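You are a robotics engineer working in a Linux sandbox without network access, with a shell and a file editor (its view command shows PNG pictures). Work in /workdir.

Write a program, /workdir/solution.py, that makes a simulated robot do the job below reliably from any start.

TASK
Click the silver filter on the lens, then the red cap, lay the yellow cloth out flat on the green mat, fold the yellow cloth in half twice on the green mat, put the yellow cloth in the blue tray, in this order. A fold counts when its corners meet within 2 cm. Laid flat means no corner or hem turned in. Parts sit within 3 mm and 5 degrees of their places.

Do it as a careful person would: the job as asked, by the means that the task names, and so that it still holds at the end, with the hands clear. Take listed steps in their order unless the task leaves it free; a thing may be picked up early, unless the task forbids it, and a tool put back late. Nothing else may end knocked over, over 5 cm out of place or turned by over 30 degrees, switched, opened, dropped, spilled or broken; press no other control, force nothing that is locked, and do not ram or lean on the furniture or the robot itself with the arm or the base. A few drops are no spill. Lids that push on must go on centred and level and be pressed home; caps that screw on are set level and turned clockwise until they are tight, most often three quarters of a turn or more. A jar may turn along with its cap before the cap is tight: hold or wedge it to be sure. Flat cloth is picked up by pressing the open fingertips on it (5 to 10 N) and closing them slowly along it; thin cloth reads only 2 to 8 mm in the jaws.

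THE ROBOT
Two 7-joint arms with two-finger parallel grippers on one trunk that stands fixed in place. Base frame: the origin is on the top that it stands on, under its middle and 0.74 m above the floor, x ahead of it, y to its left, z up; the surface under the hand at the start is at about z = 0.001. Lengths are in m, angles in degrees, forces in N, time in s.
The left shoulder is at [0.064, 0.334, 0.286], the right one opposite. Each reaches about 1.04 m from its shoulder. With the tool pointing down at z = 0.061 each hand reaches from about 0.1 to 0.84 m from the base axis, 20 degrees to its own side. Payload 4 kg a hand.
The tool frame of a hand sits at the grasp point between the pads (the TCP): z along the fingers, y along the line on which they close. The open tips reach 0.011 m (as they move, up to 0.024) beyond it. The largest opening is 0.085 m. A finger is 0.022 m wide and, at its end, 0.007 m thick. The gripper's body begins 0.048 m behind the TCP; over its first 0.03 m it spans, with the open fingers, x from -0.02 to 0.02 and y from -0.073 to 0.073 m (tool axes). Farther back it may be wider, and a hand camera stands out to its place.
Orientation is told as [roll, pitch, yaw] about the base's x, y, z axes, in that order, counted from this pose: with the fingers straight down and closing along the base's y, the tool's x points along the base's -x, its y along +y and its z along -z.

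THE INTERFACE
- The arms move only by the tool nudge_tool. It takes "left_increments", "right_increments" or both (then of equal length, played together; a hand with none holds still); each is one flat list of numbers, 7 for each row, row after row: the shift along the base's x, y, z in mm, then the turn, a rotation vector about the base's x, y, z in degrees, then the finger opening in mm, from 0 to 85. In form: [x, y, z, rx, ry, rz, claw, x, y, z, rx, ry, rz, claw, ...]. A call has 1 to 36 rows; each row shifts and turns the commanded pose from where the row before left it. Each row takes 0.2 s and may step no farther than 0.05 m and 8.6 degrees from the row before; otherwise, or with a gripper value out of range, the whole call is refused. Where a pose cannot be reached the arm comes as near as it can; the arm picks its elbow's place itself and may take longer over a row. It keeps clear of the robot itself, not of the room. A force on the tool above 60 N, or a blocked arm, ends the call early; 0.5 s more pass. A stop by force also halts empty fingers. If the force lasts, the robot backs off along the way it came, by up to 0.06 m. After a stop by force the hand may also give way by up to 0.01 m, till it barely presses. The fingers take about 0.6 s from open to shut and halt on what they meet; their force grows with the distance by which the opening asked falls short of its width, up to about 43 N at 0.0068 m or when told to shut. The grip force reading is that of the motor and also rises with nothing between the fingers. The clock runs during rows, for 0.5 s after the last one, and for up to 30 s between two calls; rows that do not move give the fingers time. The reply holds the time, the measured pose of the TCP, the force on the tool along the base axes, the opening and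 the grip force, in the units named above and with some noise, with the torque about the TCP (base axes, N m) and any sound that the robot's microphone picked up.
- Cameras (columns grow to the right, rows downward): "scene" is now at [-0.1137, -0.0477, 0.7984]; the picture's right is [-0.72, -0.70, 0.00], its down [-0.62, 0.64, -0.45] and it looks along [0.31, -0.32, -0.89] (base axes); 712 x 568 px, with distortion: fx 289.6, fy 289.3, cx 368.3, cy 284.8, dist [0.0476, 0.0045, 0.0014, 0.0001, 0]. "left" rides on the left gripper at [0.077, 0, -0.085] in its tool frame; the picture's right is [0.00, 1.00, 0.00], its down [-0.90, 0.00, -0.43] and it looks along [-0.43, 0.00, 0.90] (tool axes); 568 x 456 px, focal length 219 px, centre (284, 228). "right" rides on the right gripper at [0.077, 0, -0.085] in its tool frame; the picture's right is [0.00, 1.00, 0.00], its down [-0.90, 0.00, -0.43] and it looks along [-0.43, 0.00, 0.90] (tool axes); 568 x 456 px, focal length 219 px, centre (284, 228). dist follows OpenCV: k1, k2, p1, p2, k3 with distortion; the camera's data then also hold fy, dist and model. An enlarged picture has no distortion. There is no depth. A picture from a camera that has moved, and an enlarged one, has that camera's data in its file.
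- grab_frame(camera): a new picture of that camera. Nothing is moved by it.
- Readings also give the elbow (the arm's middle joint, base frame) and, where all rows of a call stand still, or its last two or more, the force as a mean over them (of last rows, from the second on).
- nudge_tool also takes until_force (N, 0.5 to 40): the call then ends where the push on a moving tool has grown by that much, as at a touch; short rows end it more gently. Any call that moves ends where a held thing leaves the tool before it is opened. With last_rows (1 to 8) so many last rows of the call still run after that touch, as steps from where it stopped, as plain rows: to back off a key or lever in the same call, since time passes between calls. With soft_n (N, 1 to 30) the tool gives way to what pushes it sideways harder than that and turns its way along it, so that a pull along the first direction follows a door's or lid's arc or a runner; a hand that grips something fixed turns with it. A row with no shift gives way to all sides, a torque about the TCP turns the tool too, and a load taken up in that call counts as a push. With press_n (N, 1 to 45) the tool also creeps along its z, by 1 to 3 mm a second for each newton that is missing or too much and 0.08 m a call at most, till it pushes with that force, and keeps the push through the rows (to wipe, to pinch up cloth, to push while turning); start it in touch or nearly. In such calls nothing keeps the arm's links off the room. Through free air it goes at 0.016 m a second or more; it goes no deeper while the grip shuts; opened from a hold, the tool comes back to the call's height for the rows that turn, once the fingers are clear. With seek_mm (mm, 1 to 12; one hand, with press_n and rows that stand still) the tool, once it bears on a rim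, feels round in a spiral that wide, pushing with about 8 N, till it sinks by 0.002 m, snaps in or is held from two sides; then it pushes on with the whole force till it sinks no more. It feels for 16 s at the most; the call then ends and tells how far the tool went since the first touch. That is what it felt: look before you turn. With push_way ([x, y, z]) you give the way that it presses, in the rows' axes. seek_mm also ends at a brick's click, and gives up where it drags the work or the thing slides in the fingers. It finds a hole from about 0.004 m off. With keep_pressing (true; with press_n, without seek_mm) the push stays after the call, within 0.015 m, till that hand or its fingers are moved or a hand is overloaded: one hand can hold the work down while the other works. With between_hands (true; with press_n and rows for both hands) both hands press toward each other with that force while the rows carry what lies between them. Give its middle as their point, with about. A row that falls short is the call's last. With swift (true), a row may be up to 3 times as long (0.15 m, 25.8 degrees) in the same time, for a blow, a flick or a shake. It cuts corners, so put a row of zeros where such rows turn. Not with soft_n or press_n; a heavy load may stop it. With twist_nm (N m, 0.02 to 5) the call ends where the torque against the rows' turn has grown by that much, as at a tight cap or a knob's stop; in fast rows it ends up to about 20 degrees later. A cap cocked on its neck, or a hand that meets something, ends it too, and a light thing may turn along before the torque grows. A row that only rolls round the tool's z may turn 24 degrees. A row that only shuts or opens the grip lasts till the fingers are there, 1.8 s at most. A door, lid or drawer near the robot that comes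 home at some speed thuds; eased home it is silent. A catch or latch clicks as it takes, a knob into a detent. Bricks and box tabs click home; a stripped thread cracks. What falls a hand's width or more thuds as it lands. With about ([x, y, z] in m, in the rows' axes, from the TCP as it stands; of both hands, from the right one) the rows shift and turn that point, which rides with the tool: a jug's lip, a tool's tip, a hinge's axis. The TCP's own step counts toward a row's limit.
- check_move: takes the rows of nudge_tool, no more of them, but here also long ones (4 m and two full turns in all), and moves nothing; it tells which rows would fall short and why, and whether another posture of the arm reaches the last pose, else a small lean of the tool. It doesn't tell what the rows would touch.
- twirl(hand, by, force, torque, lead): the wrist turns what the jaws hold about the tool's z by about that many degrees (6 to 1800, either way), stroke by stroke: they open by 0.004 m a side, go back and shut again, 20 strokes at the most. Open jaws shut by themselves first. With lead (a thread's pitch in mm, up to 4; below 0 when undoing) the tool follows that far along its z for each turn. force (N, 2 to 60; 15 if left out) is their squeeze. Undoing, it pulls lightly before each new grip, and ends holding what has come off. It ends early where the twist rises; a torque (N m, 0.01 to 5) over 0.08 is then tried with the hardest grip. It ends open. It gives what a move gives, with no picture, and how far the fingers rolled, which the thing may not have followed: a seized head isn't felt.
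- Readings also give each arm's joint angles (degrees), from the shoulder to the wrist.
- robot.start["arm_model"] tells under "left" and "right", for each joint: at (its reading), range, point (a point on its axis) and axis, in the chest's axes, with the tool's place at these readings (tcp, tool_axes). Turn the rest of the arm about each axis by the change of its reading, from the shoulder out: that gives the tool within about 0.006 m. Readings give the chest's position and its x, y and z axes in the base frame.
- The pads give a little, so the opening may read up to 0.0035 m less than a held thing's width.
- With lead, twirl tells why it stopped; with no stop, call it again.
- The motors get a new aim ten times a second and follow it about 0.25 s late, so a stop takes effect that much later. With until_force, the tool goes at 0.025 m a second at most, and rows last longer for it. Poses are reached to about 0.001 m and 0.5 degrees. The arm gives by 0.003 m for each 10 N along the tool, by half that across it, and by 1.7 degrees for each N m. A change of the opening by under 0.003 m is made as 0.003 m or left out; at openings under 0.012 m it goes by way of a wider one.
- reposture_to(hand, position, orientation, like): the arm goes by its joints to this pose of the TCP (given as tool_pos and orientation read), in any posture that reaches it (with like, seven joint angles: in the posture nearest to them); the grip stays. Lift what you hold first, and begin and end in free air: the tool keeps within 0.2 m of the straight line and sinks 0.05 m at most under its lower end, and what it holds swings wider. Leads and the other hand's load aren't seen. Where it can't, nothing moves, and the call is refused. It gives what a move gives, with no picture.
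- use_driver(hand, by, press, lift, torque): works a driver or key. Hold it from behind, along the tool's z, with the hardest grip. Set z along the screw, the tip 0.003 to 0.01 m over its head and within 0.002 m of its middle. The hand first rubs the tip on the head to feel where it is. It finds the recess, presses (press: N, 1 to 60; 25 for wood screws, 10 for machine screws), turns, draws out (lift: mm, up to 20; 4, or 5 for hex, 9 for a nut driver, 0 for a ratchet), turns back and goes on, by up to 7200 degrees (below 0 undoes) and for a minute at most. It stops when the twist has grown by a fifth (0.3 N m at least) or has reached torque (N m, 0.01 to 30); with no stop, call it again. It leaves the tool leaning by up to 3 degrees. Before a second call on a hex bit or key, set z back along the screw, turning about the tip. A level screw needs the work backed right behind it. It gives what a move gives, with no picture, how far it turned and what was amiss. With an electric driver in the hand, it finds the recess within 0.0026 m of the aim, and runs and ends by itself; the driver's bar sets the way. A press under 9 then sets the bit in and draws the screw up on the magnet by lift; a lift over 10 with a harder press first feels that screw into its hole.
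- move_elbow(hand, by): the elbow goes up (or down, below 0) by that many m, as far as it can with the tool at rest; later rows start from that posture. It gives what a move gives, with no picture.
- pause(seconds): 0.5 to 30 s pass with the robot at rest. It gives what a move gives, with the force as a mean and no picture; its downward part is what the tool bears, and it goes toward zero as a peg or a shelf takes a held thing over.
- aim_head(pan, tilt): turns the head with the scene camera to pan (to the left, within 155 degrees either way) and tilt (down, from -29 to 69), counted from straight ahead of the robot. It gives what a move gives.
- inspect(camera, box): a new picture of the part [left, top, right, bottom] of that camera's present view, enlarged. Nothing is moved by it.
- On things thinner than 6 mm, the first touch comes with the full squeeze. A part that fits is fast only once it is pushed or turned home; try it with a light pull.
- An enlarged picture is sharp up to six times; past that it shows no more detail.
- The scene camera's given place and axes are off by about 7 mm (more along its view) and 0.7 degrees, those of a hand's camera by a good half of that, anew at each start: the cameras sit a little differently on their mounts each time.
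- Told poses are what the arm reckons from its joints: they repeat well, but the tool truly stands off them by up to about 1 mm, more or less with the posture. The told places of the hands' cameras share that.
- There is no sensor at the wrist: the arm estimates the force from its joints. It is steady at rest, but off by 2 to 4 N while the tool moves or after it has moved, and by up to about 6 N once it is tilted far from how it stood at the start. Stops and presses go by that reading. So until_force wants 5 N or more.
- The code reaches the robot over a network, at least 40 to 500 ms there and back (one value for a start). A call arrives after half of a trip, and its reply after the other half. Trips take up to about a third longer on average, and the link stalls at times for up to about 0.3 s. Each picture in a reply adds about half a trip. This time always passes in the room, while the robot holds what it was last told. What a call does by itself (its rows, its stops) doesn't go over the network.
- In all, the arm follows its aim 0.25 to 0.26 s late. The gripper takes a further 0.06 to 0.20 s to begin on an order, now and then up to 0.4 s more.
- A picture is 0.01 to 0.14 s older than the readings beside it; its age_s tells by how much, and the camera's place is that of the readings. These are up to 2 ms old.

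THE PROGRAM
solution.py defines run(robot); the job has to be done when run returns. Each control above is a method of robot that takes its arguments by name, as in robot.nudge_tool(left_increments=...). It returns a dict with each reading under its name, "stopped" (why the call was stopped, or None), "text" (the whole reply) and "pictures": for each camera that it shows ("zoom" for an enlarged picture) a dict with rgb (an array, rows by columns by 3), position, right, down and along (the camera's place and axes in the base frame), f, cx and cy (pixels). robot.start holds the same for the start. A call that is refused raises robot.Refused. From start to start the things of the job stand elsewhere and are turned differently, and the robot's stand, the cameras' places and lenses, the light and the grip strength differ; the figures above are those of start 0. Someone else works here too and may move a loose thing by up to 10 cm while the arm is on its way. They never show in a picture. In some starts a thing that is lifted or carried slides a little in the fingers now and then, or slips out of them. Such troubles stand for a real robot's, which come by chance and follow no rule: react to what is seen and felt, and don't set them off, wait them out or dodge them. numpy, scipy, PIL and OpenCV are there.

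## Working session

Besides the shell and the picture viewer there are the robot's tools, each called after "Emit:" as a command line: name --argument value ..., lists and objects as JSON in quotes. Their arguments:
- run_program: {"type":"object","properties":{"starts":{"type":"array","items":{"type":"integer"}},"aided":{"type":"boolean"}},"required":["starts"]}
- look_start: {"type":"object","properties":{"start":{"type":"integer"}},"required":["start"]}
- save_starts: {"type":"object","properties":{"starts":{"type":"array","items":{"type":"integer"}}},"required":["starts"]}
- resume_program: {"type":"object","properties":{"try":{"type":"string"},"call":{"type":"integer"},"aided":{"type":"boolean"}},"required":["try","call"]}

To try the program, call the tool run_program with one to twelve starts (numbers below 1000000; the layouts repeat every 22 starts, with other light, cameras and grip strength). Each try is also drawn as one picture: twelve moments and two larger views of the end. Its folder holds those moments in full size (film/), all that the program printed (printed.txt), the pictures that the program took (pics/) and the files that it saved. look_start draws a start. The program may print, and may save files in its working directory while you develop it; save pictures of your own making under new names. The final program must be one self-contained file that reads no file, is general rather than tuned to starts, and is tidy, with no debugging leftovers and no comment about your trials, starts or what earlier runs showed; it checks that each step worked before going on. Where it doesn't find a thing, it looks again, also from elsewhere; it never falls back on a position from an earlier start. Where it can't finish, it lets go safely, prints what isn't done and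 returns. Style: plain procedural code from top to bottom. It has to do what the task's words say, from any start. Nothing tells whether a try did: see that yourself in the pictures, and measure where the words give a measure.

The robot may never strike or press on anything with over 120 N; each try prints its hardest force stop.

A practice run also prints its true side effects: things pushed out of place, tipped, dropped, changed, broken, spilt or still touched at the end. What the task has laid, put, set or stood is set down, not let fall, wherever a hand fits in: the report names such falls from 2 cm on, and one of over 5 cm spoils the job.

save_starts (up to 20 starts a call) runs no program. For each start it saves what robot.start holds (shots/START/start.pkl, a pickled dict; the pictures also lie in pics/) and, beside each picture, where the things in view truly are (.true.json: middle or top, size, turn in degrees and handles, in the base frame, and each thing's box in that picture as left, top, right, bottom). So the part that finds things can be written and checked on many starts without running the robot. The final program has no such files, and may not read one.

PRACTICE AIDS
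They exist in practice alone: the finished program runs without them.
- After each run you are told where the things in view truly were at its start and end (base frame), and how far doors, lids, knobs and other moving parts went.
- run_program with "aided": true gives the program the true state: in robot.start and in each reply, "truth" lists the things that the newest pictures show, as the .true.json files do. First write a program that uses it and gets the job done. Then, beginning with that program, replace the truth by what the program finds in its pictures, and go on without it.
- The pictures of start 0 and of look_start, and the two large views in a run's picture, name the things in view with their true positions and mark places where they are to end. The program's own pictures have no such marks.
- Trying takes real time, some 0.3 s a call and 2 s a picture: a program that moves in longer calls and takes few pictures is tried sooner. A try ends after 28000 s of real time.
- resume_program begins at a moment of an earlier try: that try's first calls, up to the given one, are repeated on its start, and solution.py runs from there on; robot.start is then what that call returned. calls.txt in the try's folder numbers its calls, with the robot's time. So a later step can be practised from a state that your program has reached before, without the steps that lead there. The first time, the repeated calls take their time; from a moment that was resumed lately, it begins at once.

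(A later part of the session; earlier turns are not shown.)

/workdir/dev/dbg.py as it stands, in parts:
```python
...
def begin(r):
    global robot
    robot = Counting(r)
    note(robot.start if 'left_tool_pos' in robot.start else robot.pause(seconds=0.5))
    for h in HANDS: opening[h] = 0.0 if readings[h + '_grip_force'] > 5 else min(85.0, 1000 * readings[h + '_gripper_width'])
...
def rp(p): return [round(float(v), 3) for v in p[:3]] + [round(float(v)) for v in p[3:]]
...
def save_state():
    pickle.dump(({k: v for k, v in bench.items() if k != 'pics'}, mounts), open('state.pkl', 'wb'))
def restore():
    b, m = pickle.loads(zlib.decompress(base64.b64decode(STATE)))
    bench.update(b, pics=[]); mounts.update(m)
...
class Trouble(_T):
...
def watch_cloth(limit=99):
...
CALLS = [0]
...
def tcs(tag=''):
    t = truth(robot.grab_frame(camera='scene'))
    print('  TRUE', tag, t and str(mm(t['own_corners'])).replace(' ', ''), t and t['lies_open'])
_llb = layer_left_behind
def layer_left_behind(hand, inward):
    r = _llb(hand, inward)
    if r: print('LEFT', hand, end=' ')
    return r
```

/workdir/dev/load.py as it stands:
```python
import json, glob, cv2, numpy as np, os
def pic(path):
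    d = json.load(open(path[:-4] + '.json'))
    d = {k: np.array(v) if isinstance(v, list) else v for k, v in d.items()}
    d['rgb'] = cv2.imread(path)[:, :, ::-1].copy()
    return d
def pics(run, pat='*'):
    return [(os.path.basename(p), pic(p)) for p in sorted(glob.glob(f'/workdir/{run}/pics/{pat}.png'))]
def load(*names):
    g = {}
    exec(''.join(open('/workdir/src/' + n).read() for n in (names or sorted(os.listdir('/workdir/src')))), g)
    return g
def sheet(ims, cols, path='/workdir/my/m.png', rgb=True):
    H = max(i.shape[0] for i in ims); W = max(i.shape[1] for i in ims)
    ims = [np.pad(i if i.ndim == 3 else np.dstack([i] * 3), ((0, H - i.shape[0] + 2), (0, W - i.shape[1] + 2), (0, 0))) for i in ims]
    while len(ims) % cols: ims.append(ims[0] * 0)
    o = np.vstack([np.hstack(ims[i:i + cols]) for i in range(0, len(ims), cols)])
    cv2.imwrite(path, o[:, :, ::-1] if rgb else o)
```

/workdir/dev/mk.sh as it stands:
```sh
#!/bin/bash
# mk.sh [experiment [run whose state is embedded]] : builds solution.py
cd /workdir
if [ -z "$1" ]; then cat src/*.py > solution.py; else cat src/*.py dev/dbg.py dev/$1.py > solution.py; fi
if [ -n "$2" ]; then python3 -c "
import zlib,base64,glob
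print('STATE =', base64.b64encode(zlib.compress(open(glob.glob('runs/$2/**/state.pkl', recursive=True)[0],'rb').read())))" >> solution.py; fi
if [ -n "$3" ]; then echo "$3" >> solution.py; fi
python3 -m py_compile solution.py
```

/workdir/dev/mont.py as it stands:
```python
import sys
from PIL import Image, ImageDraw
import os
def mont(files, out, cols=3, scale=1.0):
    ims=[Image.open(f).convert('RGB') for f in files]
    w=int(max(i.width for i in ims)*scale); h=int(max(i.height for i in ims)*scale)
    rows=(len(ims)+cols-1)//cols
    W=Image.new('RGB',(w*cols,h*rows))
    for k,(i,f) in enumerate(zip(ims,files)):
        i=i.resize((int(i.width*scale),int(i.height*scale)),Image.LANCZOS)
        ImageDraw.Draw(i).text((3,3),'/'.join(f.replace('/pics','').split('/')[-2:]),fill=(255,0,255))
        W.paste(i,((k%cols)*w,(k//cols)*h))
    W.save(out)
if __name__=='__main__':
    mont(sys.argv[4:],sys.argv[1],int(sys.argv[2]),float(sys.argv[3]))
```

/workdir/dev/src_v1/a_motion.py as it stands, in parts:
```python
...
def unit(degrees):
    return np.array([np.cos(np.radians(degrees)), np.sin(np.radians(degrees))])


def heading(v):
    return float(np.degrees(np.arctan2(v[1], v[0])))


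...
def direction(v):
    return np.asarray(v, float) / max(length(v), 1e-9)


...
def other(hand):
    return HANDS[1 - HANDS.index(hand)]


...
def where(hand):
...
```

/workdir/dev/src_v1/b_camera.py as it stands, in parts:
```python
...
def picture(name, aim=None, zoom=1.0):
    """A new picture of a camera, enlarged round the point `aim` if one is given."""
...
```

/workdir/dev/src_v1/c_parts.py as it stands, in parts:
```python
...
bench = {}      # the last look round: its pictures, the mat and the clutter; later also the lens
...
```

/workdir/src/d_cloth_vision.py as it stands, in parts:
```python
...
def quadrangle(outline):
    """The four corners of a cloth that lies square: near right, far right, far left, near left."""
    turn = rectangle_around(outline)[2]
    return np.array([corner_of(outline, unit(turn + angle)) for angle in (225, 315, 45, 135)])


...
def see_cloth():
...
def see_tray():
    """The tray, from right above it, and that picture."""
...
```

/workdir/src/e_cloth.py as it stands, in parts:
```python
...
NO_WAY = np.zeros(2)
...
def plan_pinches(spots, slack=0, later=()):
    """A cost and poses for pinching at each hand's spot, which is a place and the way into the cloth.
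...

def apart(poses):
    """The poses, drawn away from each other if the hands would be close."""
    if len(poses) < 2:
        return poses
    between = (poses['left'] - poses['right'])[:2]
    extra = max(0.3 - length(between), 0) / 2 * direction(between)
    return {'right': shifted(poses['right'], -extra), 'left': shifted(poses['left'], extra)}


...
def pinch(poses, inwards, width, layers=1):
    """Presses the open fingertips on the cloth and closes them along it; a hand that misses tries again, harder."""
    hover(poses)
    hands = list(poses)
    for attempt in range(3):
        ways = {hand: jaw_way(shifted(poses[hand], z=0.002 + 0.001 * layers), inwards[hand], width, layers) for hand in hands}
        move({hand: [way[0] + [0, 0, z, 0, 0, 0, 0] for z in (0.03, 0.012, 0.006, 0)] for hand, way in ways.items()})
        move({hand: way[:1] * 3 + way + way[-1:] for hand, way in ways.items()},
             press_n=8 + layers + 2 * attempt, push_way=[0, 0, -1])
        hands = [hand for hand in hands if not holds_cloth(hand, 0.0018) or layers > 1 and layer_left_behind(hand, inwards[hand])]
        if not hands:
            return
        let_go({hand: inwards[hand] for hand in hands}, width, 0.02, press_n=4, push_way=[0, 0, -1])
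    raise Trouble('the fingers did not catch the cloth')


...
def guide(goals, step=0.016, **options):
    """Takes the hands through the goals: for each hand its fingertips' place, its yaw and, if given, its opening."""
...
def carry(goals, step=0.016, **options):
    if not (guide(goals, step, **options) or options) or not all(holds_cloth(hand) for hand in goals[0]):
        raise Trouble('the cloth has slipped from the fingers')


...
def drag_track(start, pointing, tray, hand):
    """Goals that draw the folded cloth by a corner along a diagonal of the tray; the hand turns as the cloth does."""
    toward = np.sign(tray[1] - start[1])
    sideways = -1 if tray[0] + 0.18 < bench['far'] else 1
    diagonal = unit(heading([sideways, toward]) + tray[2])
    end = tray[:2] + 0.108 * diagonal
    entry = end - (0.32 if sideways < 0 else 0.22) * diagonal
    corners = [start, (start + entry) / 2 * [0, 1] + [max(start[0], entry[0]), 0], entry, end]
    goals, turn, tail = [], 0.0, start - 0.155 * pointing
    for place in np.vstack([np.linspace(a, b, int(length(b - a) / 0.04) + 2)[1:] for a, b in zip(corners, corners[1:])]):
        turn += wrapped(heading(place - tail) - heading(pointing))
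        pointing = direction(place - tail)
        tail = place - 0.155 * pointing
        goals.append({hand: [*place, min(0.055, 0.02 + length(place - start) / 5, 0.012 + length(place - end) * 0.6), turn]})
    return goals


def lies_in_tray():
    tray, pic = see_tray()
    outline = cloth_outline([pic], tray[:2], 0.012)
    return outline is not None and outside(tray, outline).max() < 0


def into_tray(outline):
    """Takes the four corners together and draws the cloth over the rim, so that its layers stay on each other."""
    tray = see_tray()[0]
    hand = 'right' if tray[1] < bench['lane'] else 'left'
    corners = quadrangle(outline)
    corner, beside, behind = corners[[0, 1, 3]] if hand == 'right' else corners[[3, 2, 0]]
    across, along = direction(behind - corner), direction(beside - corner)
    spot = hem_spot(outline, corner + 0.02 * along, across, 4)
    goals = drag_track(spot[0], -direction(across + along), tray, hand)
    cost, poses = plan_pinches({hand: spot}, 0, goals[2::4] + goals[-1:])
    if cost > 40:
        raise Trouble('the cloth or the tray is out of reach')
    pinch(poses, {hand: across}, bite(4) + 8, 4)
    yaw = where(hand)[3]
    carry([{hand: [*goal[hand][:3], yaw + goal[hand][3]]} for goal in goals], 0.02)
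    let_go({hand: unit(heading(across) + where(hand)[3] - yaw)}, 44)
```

```bash
cd /workdir; cat src/b_camera.py src/d_cloth_vision.py
```

```text
# ---------------------------------------------------------------- cameras

MAT_Z = 0.002
mounts = {name: np.zeros(6) for name in ('scene',) + HANDS}


def picture(name, aim=None, zoom=1.0):
    """A new picture of a camera, enlarged round the point `aim` if one is given."""
    if aim is None:
        return dict(robot.grab_frame(camera=name)['pictures'][name], name=name)
    pose = where(name)
    axes = tool_axes(pose)
    x, y, z = axes.T @ (np.asarray(aim) - pose[:3]) + [-0.077, 0, 0.085 + TCP_TO_TIP]
    size = np.array([568, 456])
    middle = size / 2 + 219 * np.array([y, -0.9 * x - 0.43 * z]) / max(0.9 * z - 0.43 * x, 0.01)
    corner = np.clip(middle - size / zoom / 2, 0, size - size / zoom)
    box = [int(v) for v in (*corner, *(corner + size / zoom))]
    return dict(robot.inspect(camera=name, box=box)['pictures']['zoom'], name=name)


def camera_pose(pic, mount=None):
    """Place and axes of the camera, corrected for how it really sits on its mount."""
    mount = mounts[pic['name']] if mount is None else mount
    axes = np.column_stack([pic['right'], pic['down'], pic['along']])
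    return pic['position'] + axes @ mount[:3], axes @ Rotation.from_rotvec(mount[3:]).as_matrix()


def radial_stretch(pic, flat):
    k1, k2 = pic.get('dist', (0, 0))[:2]
    r2 = np.sum(flat ** 2, axis=-1, keepdims=True)
    return 1 + k1 * r2 + k2 * r2 ** 2


def to_pixels(pic, points):
    place, axes = camera_pose(pic)
    seen = (np.asarray(points) - place) @ axes
    flat = np.clip(seen[..., :2] / np.maximum(seen[..., 2:], 1e-3), -3, 3)
    return flat * radial_stretch(pic, flat) * pic['f'] + [pic['cx'], pic['cy']] - 0.5


def to_plane(pic, pixels, z, mount=None):
    """Where the rays of these pixels meet the level plane at height z."""
    bent = (np.asarray(pixels) + 0.5 - [pic['cx'], pic['cy']]) / pic['f']
    flat = bent
    for _ in range(5 if 'dist' in pic else 0):
        flat = bent / radial_stretch(pic, flat)
    place, axes = camera_pose(pic, mount)
    rays = flat @ axes[:, :2].T + axes[:, 2]
    return place[:2] + rays[..., :2] * (z - place[2]) / np.minimum(rays[..., 2:], -1e-3)


def sample(pic, points, image=None):
    """Colours (or another image's values) at a grid of points; black where the picture ends."""
    pixels = to_pixels(pic, points).astype(np.float32)
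    return cv2.remap(pic['rgb'] if image is None else image, pixels[..., 0], pixels[..., 1], cv2.INTER_LINEAR)


def in_view(pic, points):
    """Whether the points lie in the picture, clear of the camera's own open gripper."""
    pixels = to_pixels(pic, points)
    inside = np.all((pixels > 1) & (pixels < np.array(pic['rgb'].shape[1::-1]) - 2), axis=-1)
    sideways, downward = np.moveaxis((pixels - [pic['cx'], pic['cy']]) / pic['f'], -1, 0)
    return inside & ((pic['name'] == 'scene') | (downward < np.where(np.abs(sideways) < 0.34, 0.66, 0.15)))


def grid(middle, half, cell, z):
    """Points of a level square; a cell's [column, row] counts along [x, y]."""
    steps = np.arange(-round(half / cell), round(half / cell) + 1) * cell
    x, y = np.meshgrid(middle[0] + steps, middle[1] + steps)
    return np.dstack([x, y, np.full_like(x, z)])


def channels(rgb):
    return [channel.astype(np.float32) + 1 for channel in np.moveaxis(rgb, -1, 0)]


def is_green(rgb):
    r, g, b = channels(rgb)
    return (g > 1.12 * r) & (g > 1.04 * b) & (g > 35)


def is_yellow(rgb):
    r, g, b = channels(rgb)
    glaring = (g > 215) & (r > 0.88 * g) & (g - b > 0.8 * (r - b)) & (b < 0.82 * g)
    return glaring | (2 * g - r - b > 0.2 * g) & (r > 0.93 * g) & (b < 0.66 * g) & (g > 25)


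def is_blue(rgb):
    r, g, b = channels(rgb)
    return (b > 1.45 * r) & (b > 1.15 * g) & (b > 35)


def is_red(rgb):
    r, g, b = channels(rgb)
    return (r > 1.6 * g) & (g < 1.28 * b) & (r > 90)


def is_wood(rgb):
    r, g, b = channels(rgb)
    return (r > 1.1 * g) & (r < 1.6 * g) & (g > 1.12 * b) & (2 * g - r - b < 0.18 * g) & (r > 70)


def is_bare(rgb):
    return is_wood(rgb) | is_green(rgb) | is_yellow(rgb)


def cleaned(mask, size):
    return cv2.morphologyEx(mask.astype(np.uint8), cv2.MORPH_OPEN, np.ones((size, size), np.uint8))


def largest_part(mask):
    count, labels, stats, _ = cv2.connectedComponentsWithStats(mask)
    return (labels == 1 + np.argmax(stats[1:, cv2.CC_STAT_AREA])).astype(np.uint8) if count > 1 else mask


# ---------------------------------------------------------------- mat, tray and the cameras' mounts

def rectangle_around(points):
    """The smallest rectangle round the points: [x, y, turn within 45 degrees, length along x, along y]."""
    (x, y), (a, b), turn = cv2.minAreaRect(np.float32(points))
    quarters = round(turn / 90)
    return np.array([x, y, turn - 90 * quarters, *((b, a) if quarters % 2 else (a, b))])


def outside(rectangle, points):
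    """How far the points lie outside the rectangle; negative inside."""
    offset = np.asarray(points) - rectangle[:2]
    along = np.abs(offset @ unit(rectangle[2])) - rectangle[3] / 2
    across = np.abs(offset @ unit(rectangle[2] + 90)) - rectangle[4] / 2
    return np.maximum(along, across)


def rough_mat(pics):
    points = grid((0.25, 0), 1.0, 0.004, MAT_Z)
    views = [sample(pic, points) for pic in pics]
    green = cleaned(np.any([is_green(view) for view in views], axis=0), 7)
    yellow = cleaned(np.any([is_yellow(view) for view in views], axis=0), 7)
    green &= largest_part(cv2.dilate(green | yellow, np.ones((9, 9), np.uint8)))
    return rectangle_around(points[green > 0][:, :2]) if green.sum() > 4000 else None


def mat_edge_pixels(pic):
    """Pixels, to a fraction, at which the green of the mat meets the wood."""
    rgb = cv2.GaussianBlur(pic['rgb'], (0, 0), 0.8)
    r, g, b = channels(rgb)
    greenness = g - r
    green, wood = cleaned(is_green(rgb), 3) > 0, cleaned(is_wood(rgb), 3) > 0
    found = []
    for step in ((0, 1), (0, -1), (1, 0), (-1, 0)):
        def ahead(image, count):
            return np.roll(image, (-count * step[0], -count * step[1]), axis=(0, 1))
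        level = (ahead(greenness, -3) + ahead(greenness, 4)) / 2
        here, there = greenness - level, ahead(greenness, 1) - level
        edge = ahead(green, -3) & ahead(wood, 4) & (here >= 0) & (there < 0)
        rows, columns = np.nonzero(edge[5:-5, 5:-5])
        part = (here / np.maximum(here - there, 1e-3))[rows + 5, columns + 5]
        found.append(np.column_stack([columns + 5 + step[1] * part, rows + 5 + step[0] * part]))
    return np.vstack(found)[::3]


def calibrate(pics, mat):
    """Finds the mounts, and the mat, for which all pictures agree on the mat's edges."""
    edges = [mat_edge_pixels(pic) for pic in pics]
    spread = np.concatenate([[0.007] * 3 + [0.012] * 3] + [[0.004] * 3 + [0.007] * 3] * 2)

    def misses(values, pic, pixels):
        mount = values[5:].reshape(3, 6)[list(mounts).index(pic['name'])]
        return outside(values[:5], to_plane(pic, pixels, MAT_Z, mount))

    values = np.concatenate([mat, *mounts.values()])
    for gate in (0.04, 0.012, 0.003):
        kept = [(pic, edge[np.abs(misses(values, pic, edge)) < gate]) for pic, edge in zip(pics, edges)]

        def errors(values):
            edge_errors = [misses(values, pic, edge) * (0.3 if 'dist' in pic else 1) for pic, edge in kept]
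            return np.concatenate(edge_errors + [0.001 * values[5:] / spread])
        scale = np.concatenate([[0.005, 0.005, 1, 0.005, 0.005], spread])
        values = least_squares(errors, values, loss='soft_l1', f_scale=gate / 4, x_scale=scale, max_nfev=15).x
    mounts.update(zip(mounts, values[5:].reshape(3, 6)))
    return values[:5]


# ---------------------------------------------------------------- seeing the cloth and the tray

SIDE = 0.35
CELL = 0.001
TRAY_RIM_Z = 0.028


def top_view(pics, middle, half, z):
    """A map of the level z, each cell from the picture that looks down on it most steeply."""
    points = grid(middle, half, CELL, z)
    slants = [np.where(in_view(pic, points), np.linalg.norm(points[..., :2] - pic['position'][:2], axis=2), np.inf)
              for pic in pics]
    views = np.array([sample(pic, points) for pic in pics])
    view = np.take_along_axis(views, np.argmin(slants, axis=0)[None, ..., None], axis=0)[0]
    return points, view * np.isfinite(np.min(slants, axis=0))[..., None]


def cloth_outline(pics, middle, z=0.004):
    """Points along the edge of the cloth, a millimetre apart and anticlockwise, or None."""
    points, view = top_view(pics, middle, 0.55, z)
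    mask = cv2.morphologyEx(cleaned(is_yellow(view), 3), cv2.MORPH_CLOSE, np.ones((5, 5), np.uint8))
    contours = cv2.findContours(mask, cv2.RETR_EXTERNAL, cv2.CHAIN_APPROX_NONE)[0]
    contour = max(contours, key=cv2.contourArea, default=None)
    if contour is None or cv2.contourArea(contour) * CELL ** 2 < 0.004:
        return None
    edge = points[contour[::-1, 0, 1], contour[::-1, 0, 0], :2]
    run = np.concatenate([[0], np.cumsum(np.linalg.norm(np.diff(edge, axis=0), axis=1))])
    return np.column_stack([np.interp(np.arange(0, run[-1], 0.001), run, values) for values in edge.T])


def area_of(outline):
    """As a share of the whole cloth."""
    return cv2.contourArea(np.float32(outline)) / SIDE ** 2


def bends(outline, reach):
    """At each point of the outline: the heading into the cloth and the angle, between points `reach` mm to each side."""
    ahead, behind = (np.degrees(np.arctan2(*(np.roll(outline, shift, axis=0) - outline).T[::-1])) for shift in (-reach, reach))
    angles = (behind - ahead) % 360
    return ahead + angles / 2, angles


def tips_of(outline):
    """The outline's pointed places, each with the way into the cloth, its angle and whether it is a clean corner."""
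    (ways, angles), (wide_ways, wide_angles) = bends(outline, 30), bends(outline, 75)
    sharpest = np.min([np.roll(angles, shift) for shift in range(-20, 21)], axis=0)
    clean = (np.abs(angles - 92) < 22) & (np.abs(wide_angles - 92) < 20) & (np.abs(wrapped(ways - wide_ways)) < 12)
    return [(outline[i], unit(wide_ways[i] if clean[i] else ways[i]), angles[i], clean[i])
            for i in np.nonzero((angles == sharpest) & (angles < 140))[0]]


def corner_of(outline, outward):
    return outline[np.argmax(outline @ outward)]


def quadrangle(outline):
    """The four corners of a cloth that lies square: near right, far right, far left, near left."""
    turn = rectangle_around(outline)[2]
    return np.array([corner_of(outline, unit(turn + angle)) for angle in (225, 315, 45, 135)])


def look_down(x, y):
    """A picture of the bench from this y to 0.35 m right of it."""
    hand = 'left' if y > 0 else 'right'
    park(other(hand))
    return overhead(hand, (x, y), 90)


def see_cloth():
    lane = bench['lane']
    bench['scene'] = picture('scene')
    pics = [look_down(0.3, lane + y) for y in (0.17, -0.06)]
    outline = cloth_outline(pics, (0.3, lane))
    if outline is None or outline[:, 1].max() > lane + 0.22:
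        pics.append(look_down(0.3, lane + 0.38))
    if outline is None or outline[:, 1].min() < lane - 0.3:
        pics.append(look_down(0.3, lane - 0.28))
    outline = cloth_outline(pics, (0.3, lane)) if len(pics) > 2 else outline
    if outline is None:
        raise Trouble('the cloth is not in view')
    return outline


def cloth_has_moved():
    """Whether, since the last look at the cloth, it has both left some of the mat and covered some."""
    before, now = bench['scene']['rgb'], picture('scene')['rgb']
    return min(cleaned(is_yellow(a) & is_green(b) & ~is_yellow(b), 3).sum() for a, b in ((before, now), (now, before))) > 25


def see_corner(hand, near, outward, within):
    """The cloth's corner that points this way, as the hand's camera sees it from where it is."""
    outline = cloth_outline([picture(hand, [*near, 0], 1.5)], near)
    if outline is not None:
        gaps = np.linalg.norm(outline - near, axis=1)
        if gaps.min() < within:
            corner = corner_of(outline[gaps < within + 0.02], outward)
            if length(corner - near) < within:
                return corner
    raise Trouble('the cloth is not where it should be')


def lies_flat(outline, least=0.975):
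    corners = quadrangle(outline)
    sides = np.linalg.norm(corners - np.roll(corners, 1, axis=0), axis=1)
    diagonals = np.linalg.norm(corners[:2] - corners[2:], axis=1)
    return (area_of(outline) > least and sides.min() > SIDE - 0.026 and diagonals.min() > 0.47
            and outside(bench['mat'], outline).max() < 0)


def lies_folded(outline, times):
    """Whether the outline is that of the cloth in two or four even layers."""
    corners = quadrangle(outline)
    sides = np.linalg.norm(corners - np.roll(corners, -1, axis=0), axis=1)
    wanted = np.tile([SIDE / 2, SIDE / times], 2)
    return np.abs(sides - wanted).max() < 0.018 and abs(area_of(outline) * 2 ** times - 1.02) < 0.1


def tray_in(pics, near, within):
    """The rectangle of the tray's rim, or None."""
    points = grid(near, within, 0.002, TRAY_RIM_Z)
    blue = largest_part(cleaned(np.any([is_blue(sample(pic, points)) for pic in pics], axis=0), 3))
    tray = rectangle_around(points[blue > 0][:, :2]) if blue.sum() > 1500 else None
    return tray if tray is not None and 0.2 < tray[3:].min() and tray[3:].max() < 0.32 else None


def find_tray():
    """Where the tray stands, roughly; it is sought beside the mat too."""
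    mat = bench['mat']
    tray = tray_in(bench['pics'], mat[:2], 0.75)
    for side in (-1, 1):
        if tray is None:
            tray = tray_in([look_down(0.28, mat[1] + side * 0.4 + 0.12)], mat[:2], 0.75)
    if tray is None:
        raise Trouble('the blue tray is not in view')
    return tray


def see_tray():
    """The tray, from right above it, and that picture."""
    for _ in range(3):
        near = bench['tray'][:2]
        pic = look_down(max(near[0], 0.24), near[1] + 0.12)
        tray = tray_in([pic], near, 0.3)
        bench['tray'] = find_tray() if tray is None else tray
        if tray is not None and length(tray[:2] - near) < 0.04:
            return tray, pic
    raise Trouble('the blue tray is not in view')
```

```bash
cd /workdir; cat src/c_parts.py; for q in q3 q16 q19 q20; do echo "--- $q"; cat dev/$q.py; done; cat dev/zs.sh dev/t7.py
```

```text
# ---------------------------------------------------------------- finding the lens, the filter and the cap

SIZE = {'lens': (0.023, 0.066), 'filter': (0.025, 0.022), 'cap': (0.025, 0.014)}      # radius, height
RIMS = {'lens': [(0.0212, 90)], 'filter': [(0.0185, 180), (0.0213, 70)], 'cap': [(0.025, 180)]}      # radius, half arc


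def likeness(name, pic, places, top):
    """From 0 to 1: how well this picture shows the part at each of the places, with its top at this height."""
    radius, height = SIZE[name]
    around = np.array([unit(angle) for angle in range(0, 360, 30)])
    far = (places - pic['position'][:2]) @ around.T > 0

    def ring(size, z):
        points = np.dstack([places[:, None] + size * around, np.broadcast_to(z, far.shape)])
        return sample(pic, points)
    outline = np.where(far, top, 0.0)
    outer, inner = ring(radius + 0.009, outline), ring(radius - 0.008, np.where(far, top, top - height))
    light = np.median(outer.sum(axis=2), axis=1)[:, None]
    if name == 'cap':
        score = is_red(inner).mean(axis=1) * (1 - is_red(outer).mean(axis=1))
    elif name == 'lens':
        glass = ring(0.011, top).astype(float)
        tint = np.minimum(0.5 + (glass[..., 2] > 1.1 * glass[..., 0]).mean(axis=1), 1)
        score = (inner.sum(axis=2) < 0.5 * light).mean(axis=1) * tint * is_bare(outer).mean(axis=1)
    else:
        glass, rim = ring(0.011, top).astype(float), ring(radius - 0.003, top).astype(float)
        silver = (rim[..., 2] > 0.62 * rim[..., 0]) & (rim.sum(axis=2) > 0.85 * light) & ~is_green(rim)
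        score = (glass.sum(axis=2) < 0.7 * light).mean(axis=1) * silver.mean(axis=1) * is_bare(outer).mean(axis=1)
    return score * in_view(pic, np.column_stack([places, np.full(len(places), top)]))


def find_part(name, pics, near=(0.2, -0.1), within=0.6, top=None):
    """The place where the pictures show the part, or None."""
    top = SIZE[name][1] if top is None else top
    points = grid(near, within, 0.0025, top)
    blobs = 0
    for pic in pics:
        view = sample(pic, points)
        odd = np.float32(is_red(view) if name == 'cap' else ~is_bare(view) | (view.sum(axis=2) < 260))
        blobs += (cv2.blur(odd, (11, 11)) > 0.6) & (cv2.blur(odd, (41, 41)) < 0.65) & in_view(pic, points)
    places = points[blobs >= min(2, len(pics))][:32000, :2]
    if len(places) == 0:
        return None
    score = np.sort([likeness(name, pic, places, top) for pic in pics], axis=0)[-3:].mean(axis=0)
    best = (score > 0.9 * score.max()) & (np.linalg.norm(places - places[np.argmax(score)], axis=1) < 0.015)
    return places[best].mean(axis=0) if score.max() > 0.55 else None


def rim_centre(name, pic, near):
    """The exact middle of a part's top, near this point, or None; the rim's size tells how far away it is."""
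    cell, half = 0.00025, 0.04
    view = cv2.GaussianBlur(np.sqrt(sample(pic, grid(near, half, cell, near[2])).astype(np.float32)), (0, 0), 1.6)
    slopes = np.gradient(view, axis=(1, 0))
    camera = camera_pose(pic)[0]
    marks = np.array([radius * unit(heading(near - camera) + angle)
                      for radius, arc in RIMS[name] for angle in np.arange(-arc + 2, arc, 4)])
    outward = marks / np.linalg.norm(marks, axis=1, keepdims=True)

    best = np.array([0.0, 0.0, 1.0])      # shift along x and y, and scale
    for steps, step in (((16, 16, 4), (6e-4, 6e-4, 0.02)), ((4, 4, 5), (2e-4, 2e-4, 0.005)), ((3, 3, 4), (6e-5, 6e-5, 0.0012))):
        tries = best + np.mgrid[[slice(-n, n + 1) for n in steps]].reshape(3, -1).T * step
        cells = np.float32((tries[:, None, :2] + tries[:, None, 2:] * marks + half) / cell)
        across = sum(cv2.remap(slope, cells, None, cv2.INTER_CUBIC) * part[:, None] for slope, part in zip(slopes, outward.T))
        edges = np.linalg.norm(across, axis=2)
        pick = np.argmax(np.sqrt(edges).mean(axis=1))
        best = tries[pick]
    if np.mean(edges[pick] > 0.15) < 0.75:
        return None
    return camera + (near + [best[0], best[1], 0] - camera) / best[2]


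# ---------------------------------------------------------------- keeping clear

HAND_BALLS = np.array([      # x, y, z from the fingertips in the tool's axes, and radius
    [0, 0.04, -0.018, 0.012], [0, -0.04, -0.018, 0.012], [0, 0.046, -0.048, 0.014], [0, -0.046, -0.048, 0.014],
    [0, 0.052, -0.09, 0.02], [0, -0.052, -0.09, 0.02], [0, 0, -0.105, 0.036], [0, 0, -0.15, 0.042],
    [0, 0, -0.2, 0.046], [0, 0, -0.26, 0.046], [0, 0, -0.33, 0.048],
    [0.078, 0, -0.125, 0.028], [0.045, 0, -0.2, 0.045], [-0.034, 0, -0.128, 0.028]])


def column(bottom, top, radius):
    around = radius * np.array([[*unit(angle), 0] for angle in range(0, 360, 15)])
    return np.vstack([middle + around for middle in np.linspace(bottom, top, int(length(np.subtract(top, bottom)) / 0.01) + 1)])


def robot_surfaces():
    """Points on the camera mast and on the arms' feet."""
    plate = np.mgrid[-0.11:0.075:20j, -0.026:0.026:6j, 0.087:0.107:3j].reshape(3, -1).T
    feet = [column([*foot, 0], [*foot, 0.33], 0.048) for foot in FOOT.values()]
    return np.vstack([column([0, 0, 0], [0, 0, 0.045], 0.052), column([0, 0, 0.05], [0, 0, 0.08], 0.04), plate,
                      column([0, 0, 0.11], [-0.1, 0, 0.75], 0.022), *feet])


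def clutter(pics):
    """Points that may be filled by things on the bench: no picture sees the bare bench through them."""
    ground = grid((0.25, 0), 1.0, 0.01, 0)
    filled, found = ground[..., 0] > 0.02, []
    for z in np.arange(0.015, 0.14, 0.02):
        points = ground + z * UP
        filled &= ~np.any([is_bare(sample(pic, points)) & in_view(pic, points) for pic in pics], axis=0)
        found.append(points[filled])
    return np.vstack(found)


def strains(poses, obstacles):
    """For the hands' poses: numbers that grow as joints near their limits, and arms near obstacles or each other."""
    balls, found = [], []
    for hand, pose in poses.items():
        shoulder, elbow, wrist, excess = arm_points(hand, pose)
        outer = np.vstack([np.column_stack([pose[:3] + HAND_BALLS[:, :3] @ tool_axes(pose).T, HAND_BALLS[:, 3]]),
                           np.linspace([*wrist, 0.046], [*elbow, 0.05], 6)])
        gaps = obstacles.query(outer[:, :3], distance_upper_bound=0.1)[0] - outer[:, 3]
        found += [excess, np.maximum(1 - gaps / 0.03, 0) ** 1.5]
        balls.append(np.vstack([outer, np.linspace([*elbow, 0.05], [*shoulder, 0.05], 7)[1:]]))
    if len(balls) == 2:
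        a, b = balls
        gaps = np.linalg.norm(a[:, None, :3] - b[:, :3], axis=2) - a[:, 3:] - b[:, 3]
        found.append(np.maximum(1 - gaps.min(axis=1) / 0.045, 0) ** 1.5)
    return np.concatenate(found)


def crowding(hand, poses, obstacles):
    return sum(np.sum(strains({hand: pose}, obstacles) ** 2) for pose in poses)


def eased(wanted, before, obstacles):
    """The wanted poses, leant and turned no more than the joints and the room ask, and close to the poses before."""
    def with_change(change):
        return {hand: wanted[hand] + [0, 0, 0, *part] for hand, part in zip(wanted, change.reshape(-1, 3))}

    start = np.concatenate([[0, *(before[hand] - wanted[hand])[4:]] for hand in wanted])

    def errors(step):
        return np.concatenate([(start + step) / 25, step / 40, strains(with_change(start + step), obstacles)])
    return with_change(start + least_squares(errors, 0 * start, x_scale=10, xtol=1e-3, ftol=1e-3, max_nfev=30).x)


# ---------------------------------------------------------------- looking round

bench = {}      # the last look round: its pictures, the mat and the clutter; later also the lens
PARKED = {'right': np.array([0.36, -0.45, 0.3, 180, 0, 0]), 'left': np.array([0.33, 0.28, 0.33, 90, 0, 0])}


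def set_opening(hand, width):
    move({hand: [gripping(where(hand), width)]})


def rise(hand, z=0.18):
    """Straight up, if the hand is lower than z."""
    pose = where(hand)
    if pose[2] < z - 0.005:
        move({hand: [at_height(pose, z)]})


def park(hand):
    rise(hand)
    if length(where(hand)[:3] - PARKED[hand][:3]) > 0.02:
        swing(hand, PARKED[hand])


def overhead(hand, place, yaw, z=0.3):
    """A picture of the open hand's camera, looking almost straight down on this place."""
    rise(hand)
    if opening[hand] < 85:
        set_opening(hand, 85)
    swing(hand, wound(hand, [*place, z, yaw, *(-20 * unit(yaw))]))
    return picture(hand)


def survey():
    """Looks over the whole bench with all three cameras."""
    park('left')
    pics = [overhead('right', (0.3, y), yaw) for y, yaw in ((-0.1, 90), (-0.42, 90), (-0.42, 270), (-0.12, 270))]
    park('right')
    pics.append(picture('scene'))
    pics += [overhead('left', (0.3, y), yaw, 0.27) for y, yaw in ((-0.18, 90), (-0.18, 180), (-0.03, 250))]
    park('left')
    mat = rough_mat(pics)
    if mat is None:
        raise Trouble('the green mat is not in view')
    bench.update(mat=calibrate(pics, mat), clutter=clutter(pics), pics=pics)


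# ---------------------------------------------------------------- clicking the parts on

STACK_TOP = {'lens': 0.066, 'filter': 0.078, 'cap': 0.082}      # height of the lens with the parts on it
BELOW = {'filter': 'lens', 'cap': 'filter'}
JAWS = 68


def backed_off(pose, back, aside=0.0):
    """The pose drawn back along the fingers and, by `aside`, away from the camera's side."""
    axes = tool_axes(pose)
    return pose - [*(back * axes[:, 2] + aside * axes[:, 0]), 0, 0, 0]


def placed(pose, place):
    return np.array([*place[:2], *pose[2:]])


def plan_carry(part, lens):
    """The hand, and its poses at the part and on the lens, that keep best clear; both lean alike, so the part stays level.

    `part` and `lens` are the fingertips' places."""
    def obstacles(place):
        points = bench['clutter']
        return cKDTree(np.vstack([robot_surfaces(), points[np.linalg.norm(points[:, :2] - place[:2], axis=1) > 0.04]]))

    def options(hand, place, lean, aside, tree):
        tip = place + 0.011 * abs(np.sin(np.radians(lean))) * UP
        poses = [wound(hand, [*tip, yaw, *(lean * unit(yaw))]) for yaw in range(0, 360, 15)]
        costs = [crowding(hand, [pose, backed_off(pose, 0.08, aside), at_height(pose, 0.18)], tree) for pose in poses]
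        return [(cost, pose) for cost, pose in zip(costs, poses) if cost < 4]

    at_part, at_lens = obstacles(part), obstacles(lens)
    plans = []
    for hand in HANDS:
        for lean in range(-20, 21, 4):
            puts = options(hand, lens, lean, 0.03, at_lens)
            for pick_cost, pick in options(hand, part, lean, 0.0, at_part):
                for put_cost, put in puts:
                    twist = abs(put[3] - azimuth(hand, put) - pick[3] + azimuth(hand, pick))
                    cost = pick_cost + put_cost + (lean / 20) ** 2 + (twist / 150) ** 2 + 0.15 * (hand == 'left')
                    plans.append((cost, hand, pick, put))
    plans = sorted(plans, key=lambda plan: plan[0])[:60]
    on_the_way = [cost + crowding(hand, np.linspace(at_height(pick, 0.14), at_height(put, 0.14), 6)[1:-1], at_lens)
                  for cost, hand, pick, put in plans]
    if min(on_the_way, default=np.inf) > 8:
        raise Trouble('the part is out of reach')
    return plans[np.argmin(on_the_way)][1:]


def press_down(hand, force, rows):
    """Presses straight down for a while; tells whether something snapped in."""
    play({hand: [[0, 0, 0, 0, 0, 0, opening[hand]]] * rows}, press_n=force, push_way=[0, 0, -1])
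    return 'snap' in readings['text']


def look_at(name, hand, near):
    return rim_centre(name, picture(hand, near, 3), np.array(near))


def holds_part(hand):
    return 0.042 < readings[hand + '_gripper_width'] < 0.056


def lower_gently(hand, pose):
    move({hand: [shifted(pose, z=0.03)]})
    move({hand: [pose]}, step=0.005, until_force=10)


def locate_parts(name):
    """The middles of the tops of this part and of the one that it goes on, from the last look round."""
    below, pics = BELOW[name], bench['pics']
    lens = bench['lens'] if 'lens' in bench else find_part(below, pics, top=STACK_TOP[below])
    part = find_part(name, pics)
    if part is not None and lens is not None:
        return np.append(part, SIZE[name][1] + MAT_Z * (outside(bench['mat'], part) < 0)), np.append(lens, STACK_TOP[below])
    part = find_part(name, pics, top=STACK_TOP[name] + 0.003)
    if part is None:
        raise Trouble(f'the {name} or the lens is not in view')
    return np.append(part, STACK_TOP[name] + 0.003), np.append(part, STACK_TOP[below])


def click_on(name):
    height = SIZE[name][1] - 0.001
    part, lens = locate_parts(name)
    bench.pop('lens', None)
    hand, pick, put = plan_carry(part - height * UP, np.append(lens[:2], STACK_TOP[name] - height))
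    park(other(hand))
    rise(hand)
    swing(hand, at_height(pick, 0.18))

    move({hand: [gripping(backed_off(pick, 0.08), JAWS)]})
    part = look_at(name, hand, part)
    if part is None:
        raise Trouble(f'the {name} is no longer where it was')
    pick = placed(pick, part)
    lower_gently(hand, pick)
    set_opening(hand, 0)
    grip_to_top = part[2] - where(hand)[2]
    if not holds_part(hand):
        set_opening(hand, JAWS)
        raise Trouble(f'the fingers missed the {name}')

    over = backed_off(put, 0.08, 0.03)
    move({hand: [at_height(pick, 0.14), at_height(over, 0.14), over]}, step=0.025)
    held = look_at(name, hand, where(hand)[:3] + grip_to_top * UP) if holds_part(hand) else None
    lens = look_at(BELOW[name], hand, lens)
    if held is None or lens is None:
        if holds_part(hand):
            move({hand: [at_height(over, 0.14), at_height(pick, 0.14)]}, step=0.025)
            lower_gently(hand, shifted(pick, z=-0.001))
        set_opening(hand, JAWS)
        raise Trouble(f'the {name} has slipped or the lens has moved')
    put = shifted(where(hand), (lens - held)[:2], lens[2] - held[2] + SIZE[name][1])
    move({hand: [shifted(put, z=0.025), shifted(put, z=0.004)]}, step=0.015)
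    snapped = press_down(hand, 24, 10)
    set_opening(hand, JAWS)

    put = placed(at_height(put, STACK_TOP[name]), lens)
    for _ in range(2):
        move({hand: [backed_off(put, 0.07)]})
        top = look_at(name, hand, put[:3])
        if top is None or length((top - lens)[:2]) > 0.0035:
            raise Trouble(f'the {name} is not centred on the lens')
        if snapped:
            bench['lens'] = top[:2]
            return
        low_corner = 0.008 * np.clip(put[4:] @ unit(put[3]) / 3, -1, 1) * unit(put[3])
        move({hand: [gripping(shifted(placed(put, top), low_corner, z), 36) for z in (0.04, 0.012)]})
        snapped = press_down(hand, 32, 12) or abs(where(hand)[2] - STACK_TOP[name]) < 0.003
        move({hand: [gripping(shifted(put, z=0.02), 36), gripping(shifted(put, z=0.03), JAWS)]})
    raise Trouble(f'the {name} has not clicked home')
--- q3
def run(r):
    begin(r); watch_cloth(LIMIT)
    quick_survey()
    try: put_cloth_away([]); print('DONE')
    except (KeyError, _T): print('NOT DONE')
    tcs('end')
--- q16
def run(r):
    begin(r); restore(); watch_cloth(99)
    for t in FOLDS:
        O = see_cloth()
        if t < 3: fold(O, t)
        else: into_tray(O); print(lies_in_tray()); tcs('end')
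--- q19
def grasp(h, O, k, depth, w0, force, lean=0):
    Q = quadrangle(O); corner = Q[k]
    inward = direction(direction(Q[k - 1] - corner) + direction(Q[(k + 1) % 4] - corner))
    yaw = heading(inward)
    def at(w, z=0.0):
        return gripping(wound(h, [*(corner + depth * inward), 0.005 + z - tip_shortfall(w), yaw, *(-lean * inward)]), w)
    print(mm(corner))
    rise(h); swing(h, at(w0, 0.15)[:6])
    move({h: [at(w0, z) for z in (0.03, 0.012, 0.006, 0)]})
    P = dict(press_n=force, push_way=[0, 0, -1])
    move({h: [at(w0)] * 5}, **P)
    def shot(tag):
        picture(h, where(h)[:3] + [0, 0, 0.008], 4); print(tag, readings[h + '_gripper_width'], where(h)[2].round(4), end=' | ')
    z0 = where(h)[2] - at(w0)[2]
    shot('down')
    W = [*np.linspace(w0, 12, 9)[1:]]
    for ws in [W[0:2], W[2:4], W[4:6], W[6:8], [0]]:
        move({h: [at(w, z0) for w in ws]}, **P); shot(round(ws[-1]))
    for dz in (0.006, 0.025):
        move({h: [shifted(where(h), z=dz)]}, 0.012); shot('up')
    tcs()
def run(r):
    begin(r); restore()
    O = see_cloth()
    grasp('right', O, *ARGS)
--- q20
def run(r):
    begin(r); restore(); h = 'right'
    tray = bench['tray']; p = where(h); yaw = p[3]; print(rp(p), tray)
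    goals = drag_track(p[:2], -unit(yaw), tray, h)
    carry([{h: [*g[h][:3], yaw + g[h][3]]} for g in goals], 0.02)
    def shot():
        picture(h, where(h)[:3] + [0, 0, 0.008], 3); print(rp(where(h)), end=''); tcs()
    shot()
    end = where(h); out = -unit(end[3])
    for steps in STEPS_:
        guide([{h: [*(end[:2] + a / 1000 * out), 0.004 + z / 1000, end[3], w]} for a, z, w in steps], 0.009); shot()
    print(lies_in_tray())
#!/bin/bash
# zs.sh N cols scale : the last N zoom pictures of the newest run, right hand first
cd /workdir; python3 - <<P
import glob,subprocess
R=sorted(glob.glob('runs/*'))[-1]
F=sorted(glob.glob(R+'/pics/*zoom.png'))[-$1:]
subprocess.run(['python3','dev/mont.py','my/m.png','$2','$3']+(F[0::2]+F[1::2] if '$4'=='' else F))
P
import sys; sys.path.insert(0,'/workdir/dev')
from load import *
import pickle
g=load(); globals().update(g)
ims=[]
for run in sys.argv[3:]:
    st=glob.glob(f'runs/{run}/**/state.pkl',recursive=True)
    b,m=pickle.load(open(st[0],'rb')); mounts.update(m)
    P=[dict(p,name=n[4:-4]) for n,p in pics('runs/'+run) if n[4:-4] in ('right','left') and not n.startswith('000')]
    P=[p for p in P if p['position'][2]>0.3 and abs(p['position'][0]-0.3)<0.02]
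    for a,c in zip(P,P[1:]):
        if abs(a['position'][1]-b['lane']-0.125)<0.02 and abs(c['position'][1]-b['lane']+0.095)<0.02:
            pts,v=top_view([a,c],(0.28,b['lane']),0.26,0.004); v=v.astype(np.uint8).copy()
            O=cloth_outline([a,c],(0.3,b['lane']))
            px=lambda p: tuple(np.int32((np.array(p[:2])-pts[0,0,:2])/CELL+0.5))
            if O is not None:
                for p,d,an,cl in tips_of(O): cv2.line(v,px(p),px(p+0.03*d),(0,0,255) if cl else (255,0,0),1)
            v=cv2.resize(v[::-1,40:-10],None,fx=float(sys.argv[2]),fy=float(sys.argv[2]),interpolation=cv2.INTER_AREA)
            cv2.putText(v,run[:3]+' '+run[9:],(3,14),0,0.45,(255,255,255)); ims.append(v)
sheet(ims,int(sys.argv[1]))
```

```bash
cd /workdir; python3 - <<'P'
import re
s=open('src/e_cloth.py').read()
a=s.index('def layer_left_behind'); b=s.index('def apart')
s=s[:a]+s[b:]
s=s.replace(" or layers > 1 and layer_left_behind(hand, inwards[hand])]","]")
a=s.index('def into_tray')
s=s[:a]+'''def into_tray(outline):
    """Squeezes the tip where the four corners meet and draws the cloth over the rim, so that its layers stay on each other."""
    tray = see_tray()[0]
    hand = 'right' if tray[1] < bench['lane'] else 'left'
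    corners = quadrangle(outline)
    tip, *beside = corners[[0, 1, 3]] if hand == 'right' else corners[[3, 2, 0]]
    inward = direction(sum(direction(corner - tip) for corner in beside))
    place = tip + 0.024 * inward
    goals = drag_track(place, -inward, tray, hand)
    cost, poses = plan_pinches({hand: (place, unit(heading(inward) + 90))}, 0, goals[2::4] + goals[-1:])
    if cost > 40:
        raise Trouble('the cloth or the tray is out of reach')
    pinch(poses, {hand: NO_WAY}, 85)
    yaw = where(hand)[3]
    carry([{hand: [*goal[hand][:3], yaw + goal[hand][3]]} for goal in goals], 0.02)
'''
s=s.replace("end = tray[:2] + 0.108 * diagonal","end = tray[:2] + 0.098 * diagonal")
open('src/e_cloth.py','w').write(s)
s=open('dev/dbg.py').read()
s=s[:s.index('_llb = ')]
open('dev/dbg.py','w').write(s)
s=open('src/d_cloth_vision.py').read()
s=s.replace("(now, before))) > 25","(now, before))) > 45")
open('src/d_cloth_vision.py','w').write(s)
P
cat > dev/q21.py <<'P'
def run(r):
    begin(r); restore(); watch_cloth(99)
    O = see_cloth(); into_tray(O); h = 'right'; save_state(); print('CALLS', CALLS, bench['tray'])
    def shot():
        picture(h, where(h)[:3] + [0, 0, 0.008], 3); print(rp(where(h)), end=''); tcs()
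    shot()
    end = where(h); out = direction(end[:2] - bench['tray'][:2])
    for steps in STEPS_:
        guide([{h: [*(end[:2] + a / 1000 * out), 0.004 + z / 1000, end[3], w]} for a, z, w in steps], 0.009); shot()
    print(lies_in_tray())
P
dev/mk.sh q21 076_start15 "STEPS_=[[(0,3,0),(0,3,12),(0,3,30)],[(0,50,30)],[(0,50,6),(0,50,6),(0,50,6),(0,25,6)],[(0,7,6)],[(0,50,6)]]"
```

```text
(no output)
```

Emit:
resume_program --try "runs/076_start15" --call 131 --aided true

```text
start 15: the program ran to its end; ended at 473 s after 35 calls; force stops 0; side effects: none; picture: runs/081_start15/film.png
truly, at the start (base frame, m): zoom lens middle [0.247, -0.045, 0.034], turned 142.0 degrees; silver filter middle [0.051, 0.086, 0.011], turned 100.0 degrees; red cap middle [0.146, 0.046, 0.007], turned -160.0 degrees; yellow cloth middle [0.268, -0.36, 0.012], its own corners [[0.114, -0.404, 0.015], [0.227, -0.571, 0.003], [0.367, -0.287, 0.003], [0.376, -0.183, 0.011]], 43% lying open; green mat top [0.228, -0.33, 0.002], turned 90.0 degrees; lens tray top [0.156, -0.736, 0.004], turned -89.0 degrees; white stock carton middle [0.558, -0.5, 0.038], turned -84.0 degrees; white stock carton middle [0.57, -0.578, 0.038], turned -93.0 degrees; white stock carton middle [0.563, -0.14, 0.03], turned -86.0 degrees; white stock carton middle [0.558, -0.656, 0.038], turned -88.0 degrees; dust blower middle [0.568, -0.27, 0.063], turned 90.0 degrees; dusting brush middle [0.548, -0.381, 0.004], turned -65.0 degrees; white stock carton middle [0.57, -0.734, 0.038], turned -99.0 degrees
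truly, at the end (base frame, m): zoom lens middle [0.247, -0.045, 0.034], turned 142.0 degrees; silver filter middle [0.051, 0.086, 0.011], turned 100.0 degrees; red cap middle [0.146, 0.046, 0.007], turned -160.0 degrees; yellow cloth middle [0.153, -0.732, 0.009], its own corners [[0.071, -0.82, 0.005], [0.075, -0.818, 0.01], [0.072, -0.824, 0.018], [0.081, -0.817, 0.016]], 26% lying open; green mat top [0.228, -0.33, 0.002], turned 90.0 degrees; lens tray top [0.156, -0.736, 0.004], turned -89.0 degrees; blue tray middle [0.156, -0.736, 0.014], turned -89.0 degrees; wiring chart middle [0.517, 0.415, 0.133], turned -90.0 degrees; blue patch plug middle [0.138, 0.195, 0.008], turned -25.0 degrees; green patch plug middle [0.103, 0.22, 0.008], turned -25.0 degrees; white stock carton middle [0.558, -0.656, 0.038], turned -88.0 degrees; white stock carton middle [0.57, -0.578, 0.038], turned -93.0 degrees; white stock carton middle [0.558, -0.5, 0.038], turned -84.0 degrees; yellow patch plug middle [0.068, 0.175, 0.008], turned -25.0 degrees
  413 see_cloth #6 (a0.263,[178,168,182,165],(0.27,[[291,-354,3],[293,-352,6],[286,-355,13],[295,-351,18]]))
    into_tray [(303,-338,220,-2,-2)] [41]
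CALLS [14] [ 0.1561 -0.736   1.259   0.2415  0.2413]
[0.088, -0.807, 0.008, 231, 0, 0]  TRUE  [[79,-818,15],[80,-815,15],[80,-818,33],[88,-807,39]] 0.23
[0.088, -0.807, 0.007, 231, 0, -1]  TRUE  [[77,-820,11],[77,-810,15],[81,-816,37],[86,-806,42]] 0.25
[0.088, -0.807, 0.055, 231, 0, -1]  TRUE  [[72,-820,5],[76,-817,12],[75,-824,23],[78,-811,33]] 0.26
[0.088, -0.806, 0.028, 231, 0, -1]  TRUE  [[72,-820,5],[76,-817,12],[73,-823,22],[78,-813,27]] 0.26
[0.087, -0.808, 0.011, 231, 0, -1]  TRUE  [[71,-819,5],[76,-818,7],[71,-825,9],[86,-815,10]] 0.27
[0.087, -0.807, 0.055, 231, 0, -1]  TRUE  [[71,-820,5],[75,-818,10],[72,-824,18],[81,-817,16]] 0.26
True
```

```bash
cd /workdir; dev/zs.sh 6 3 0.8 x
```

```text
(no output)
```

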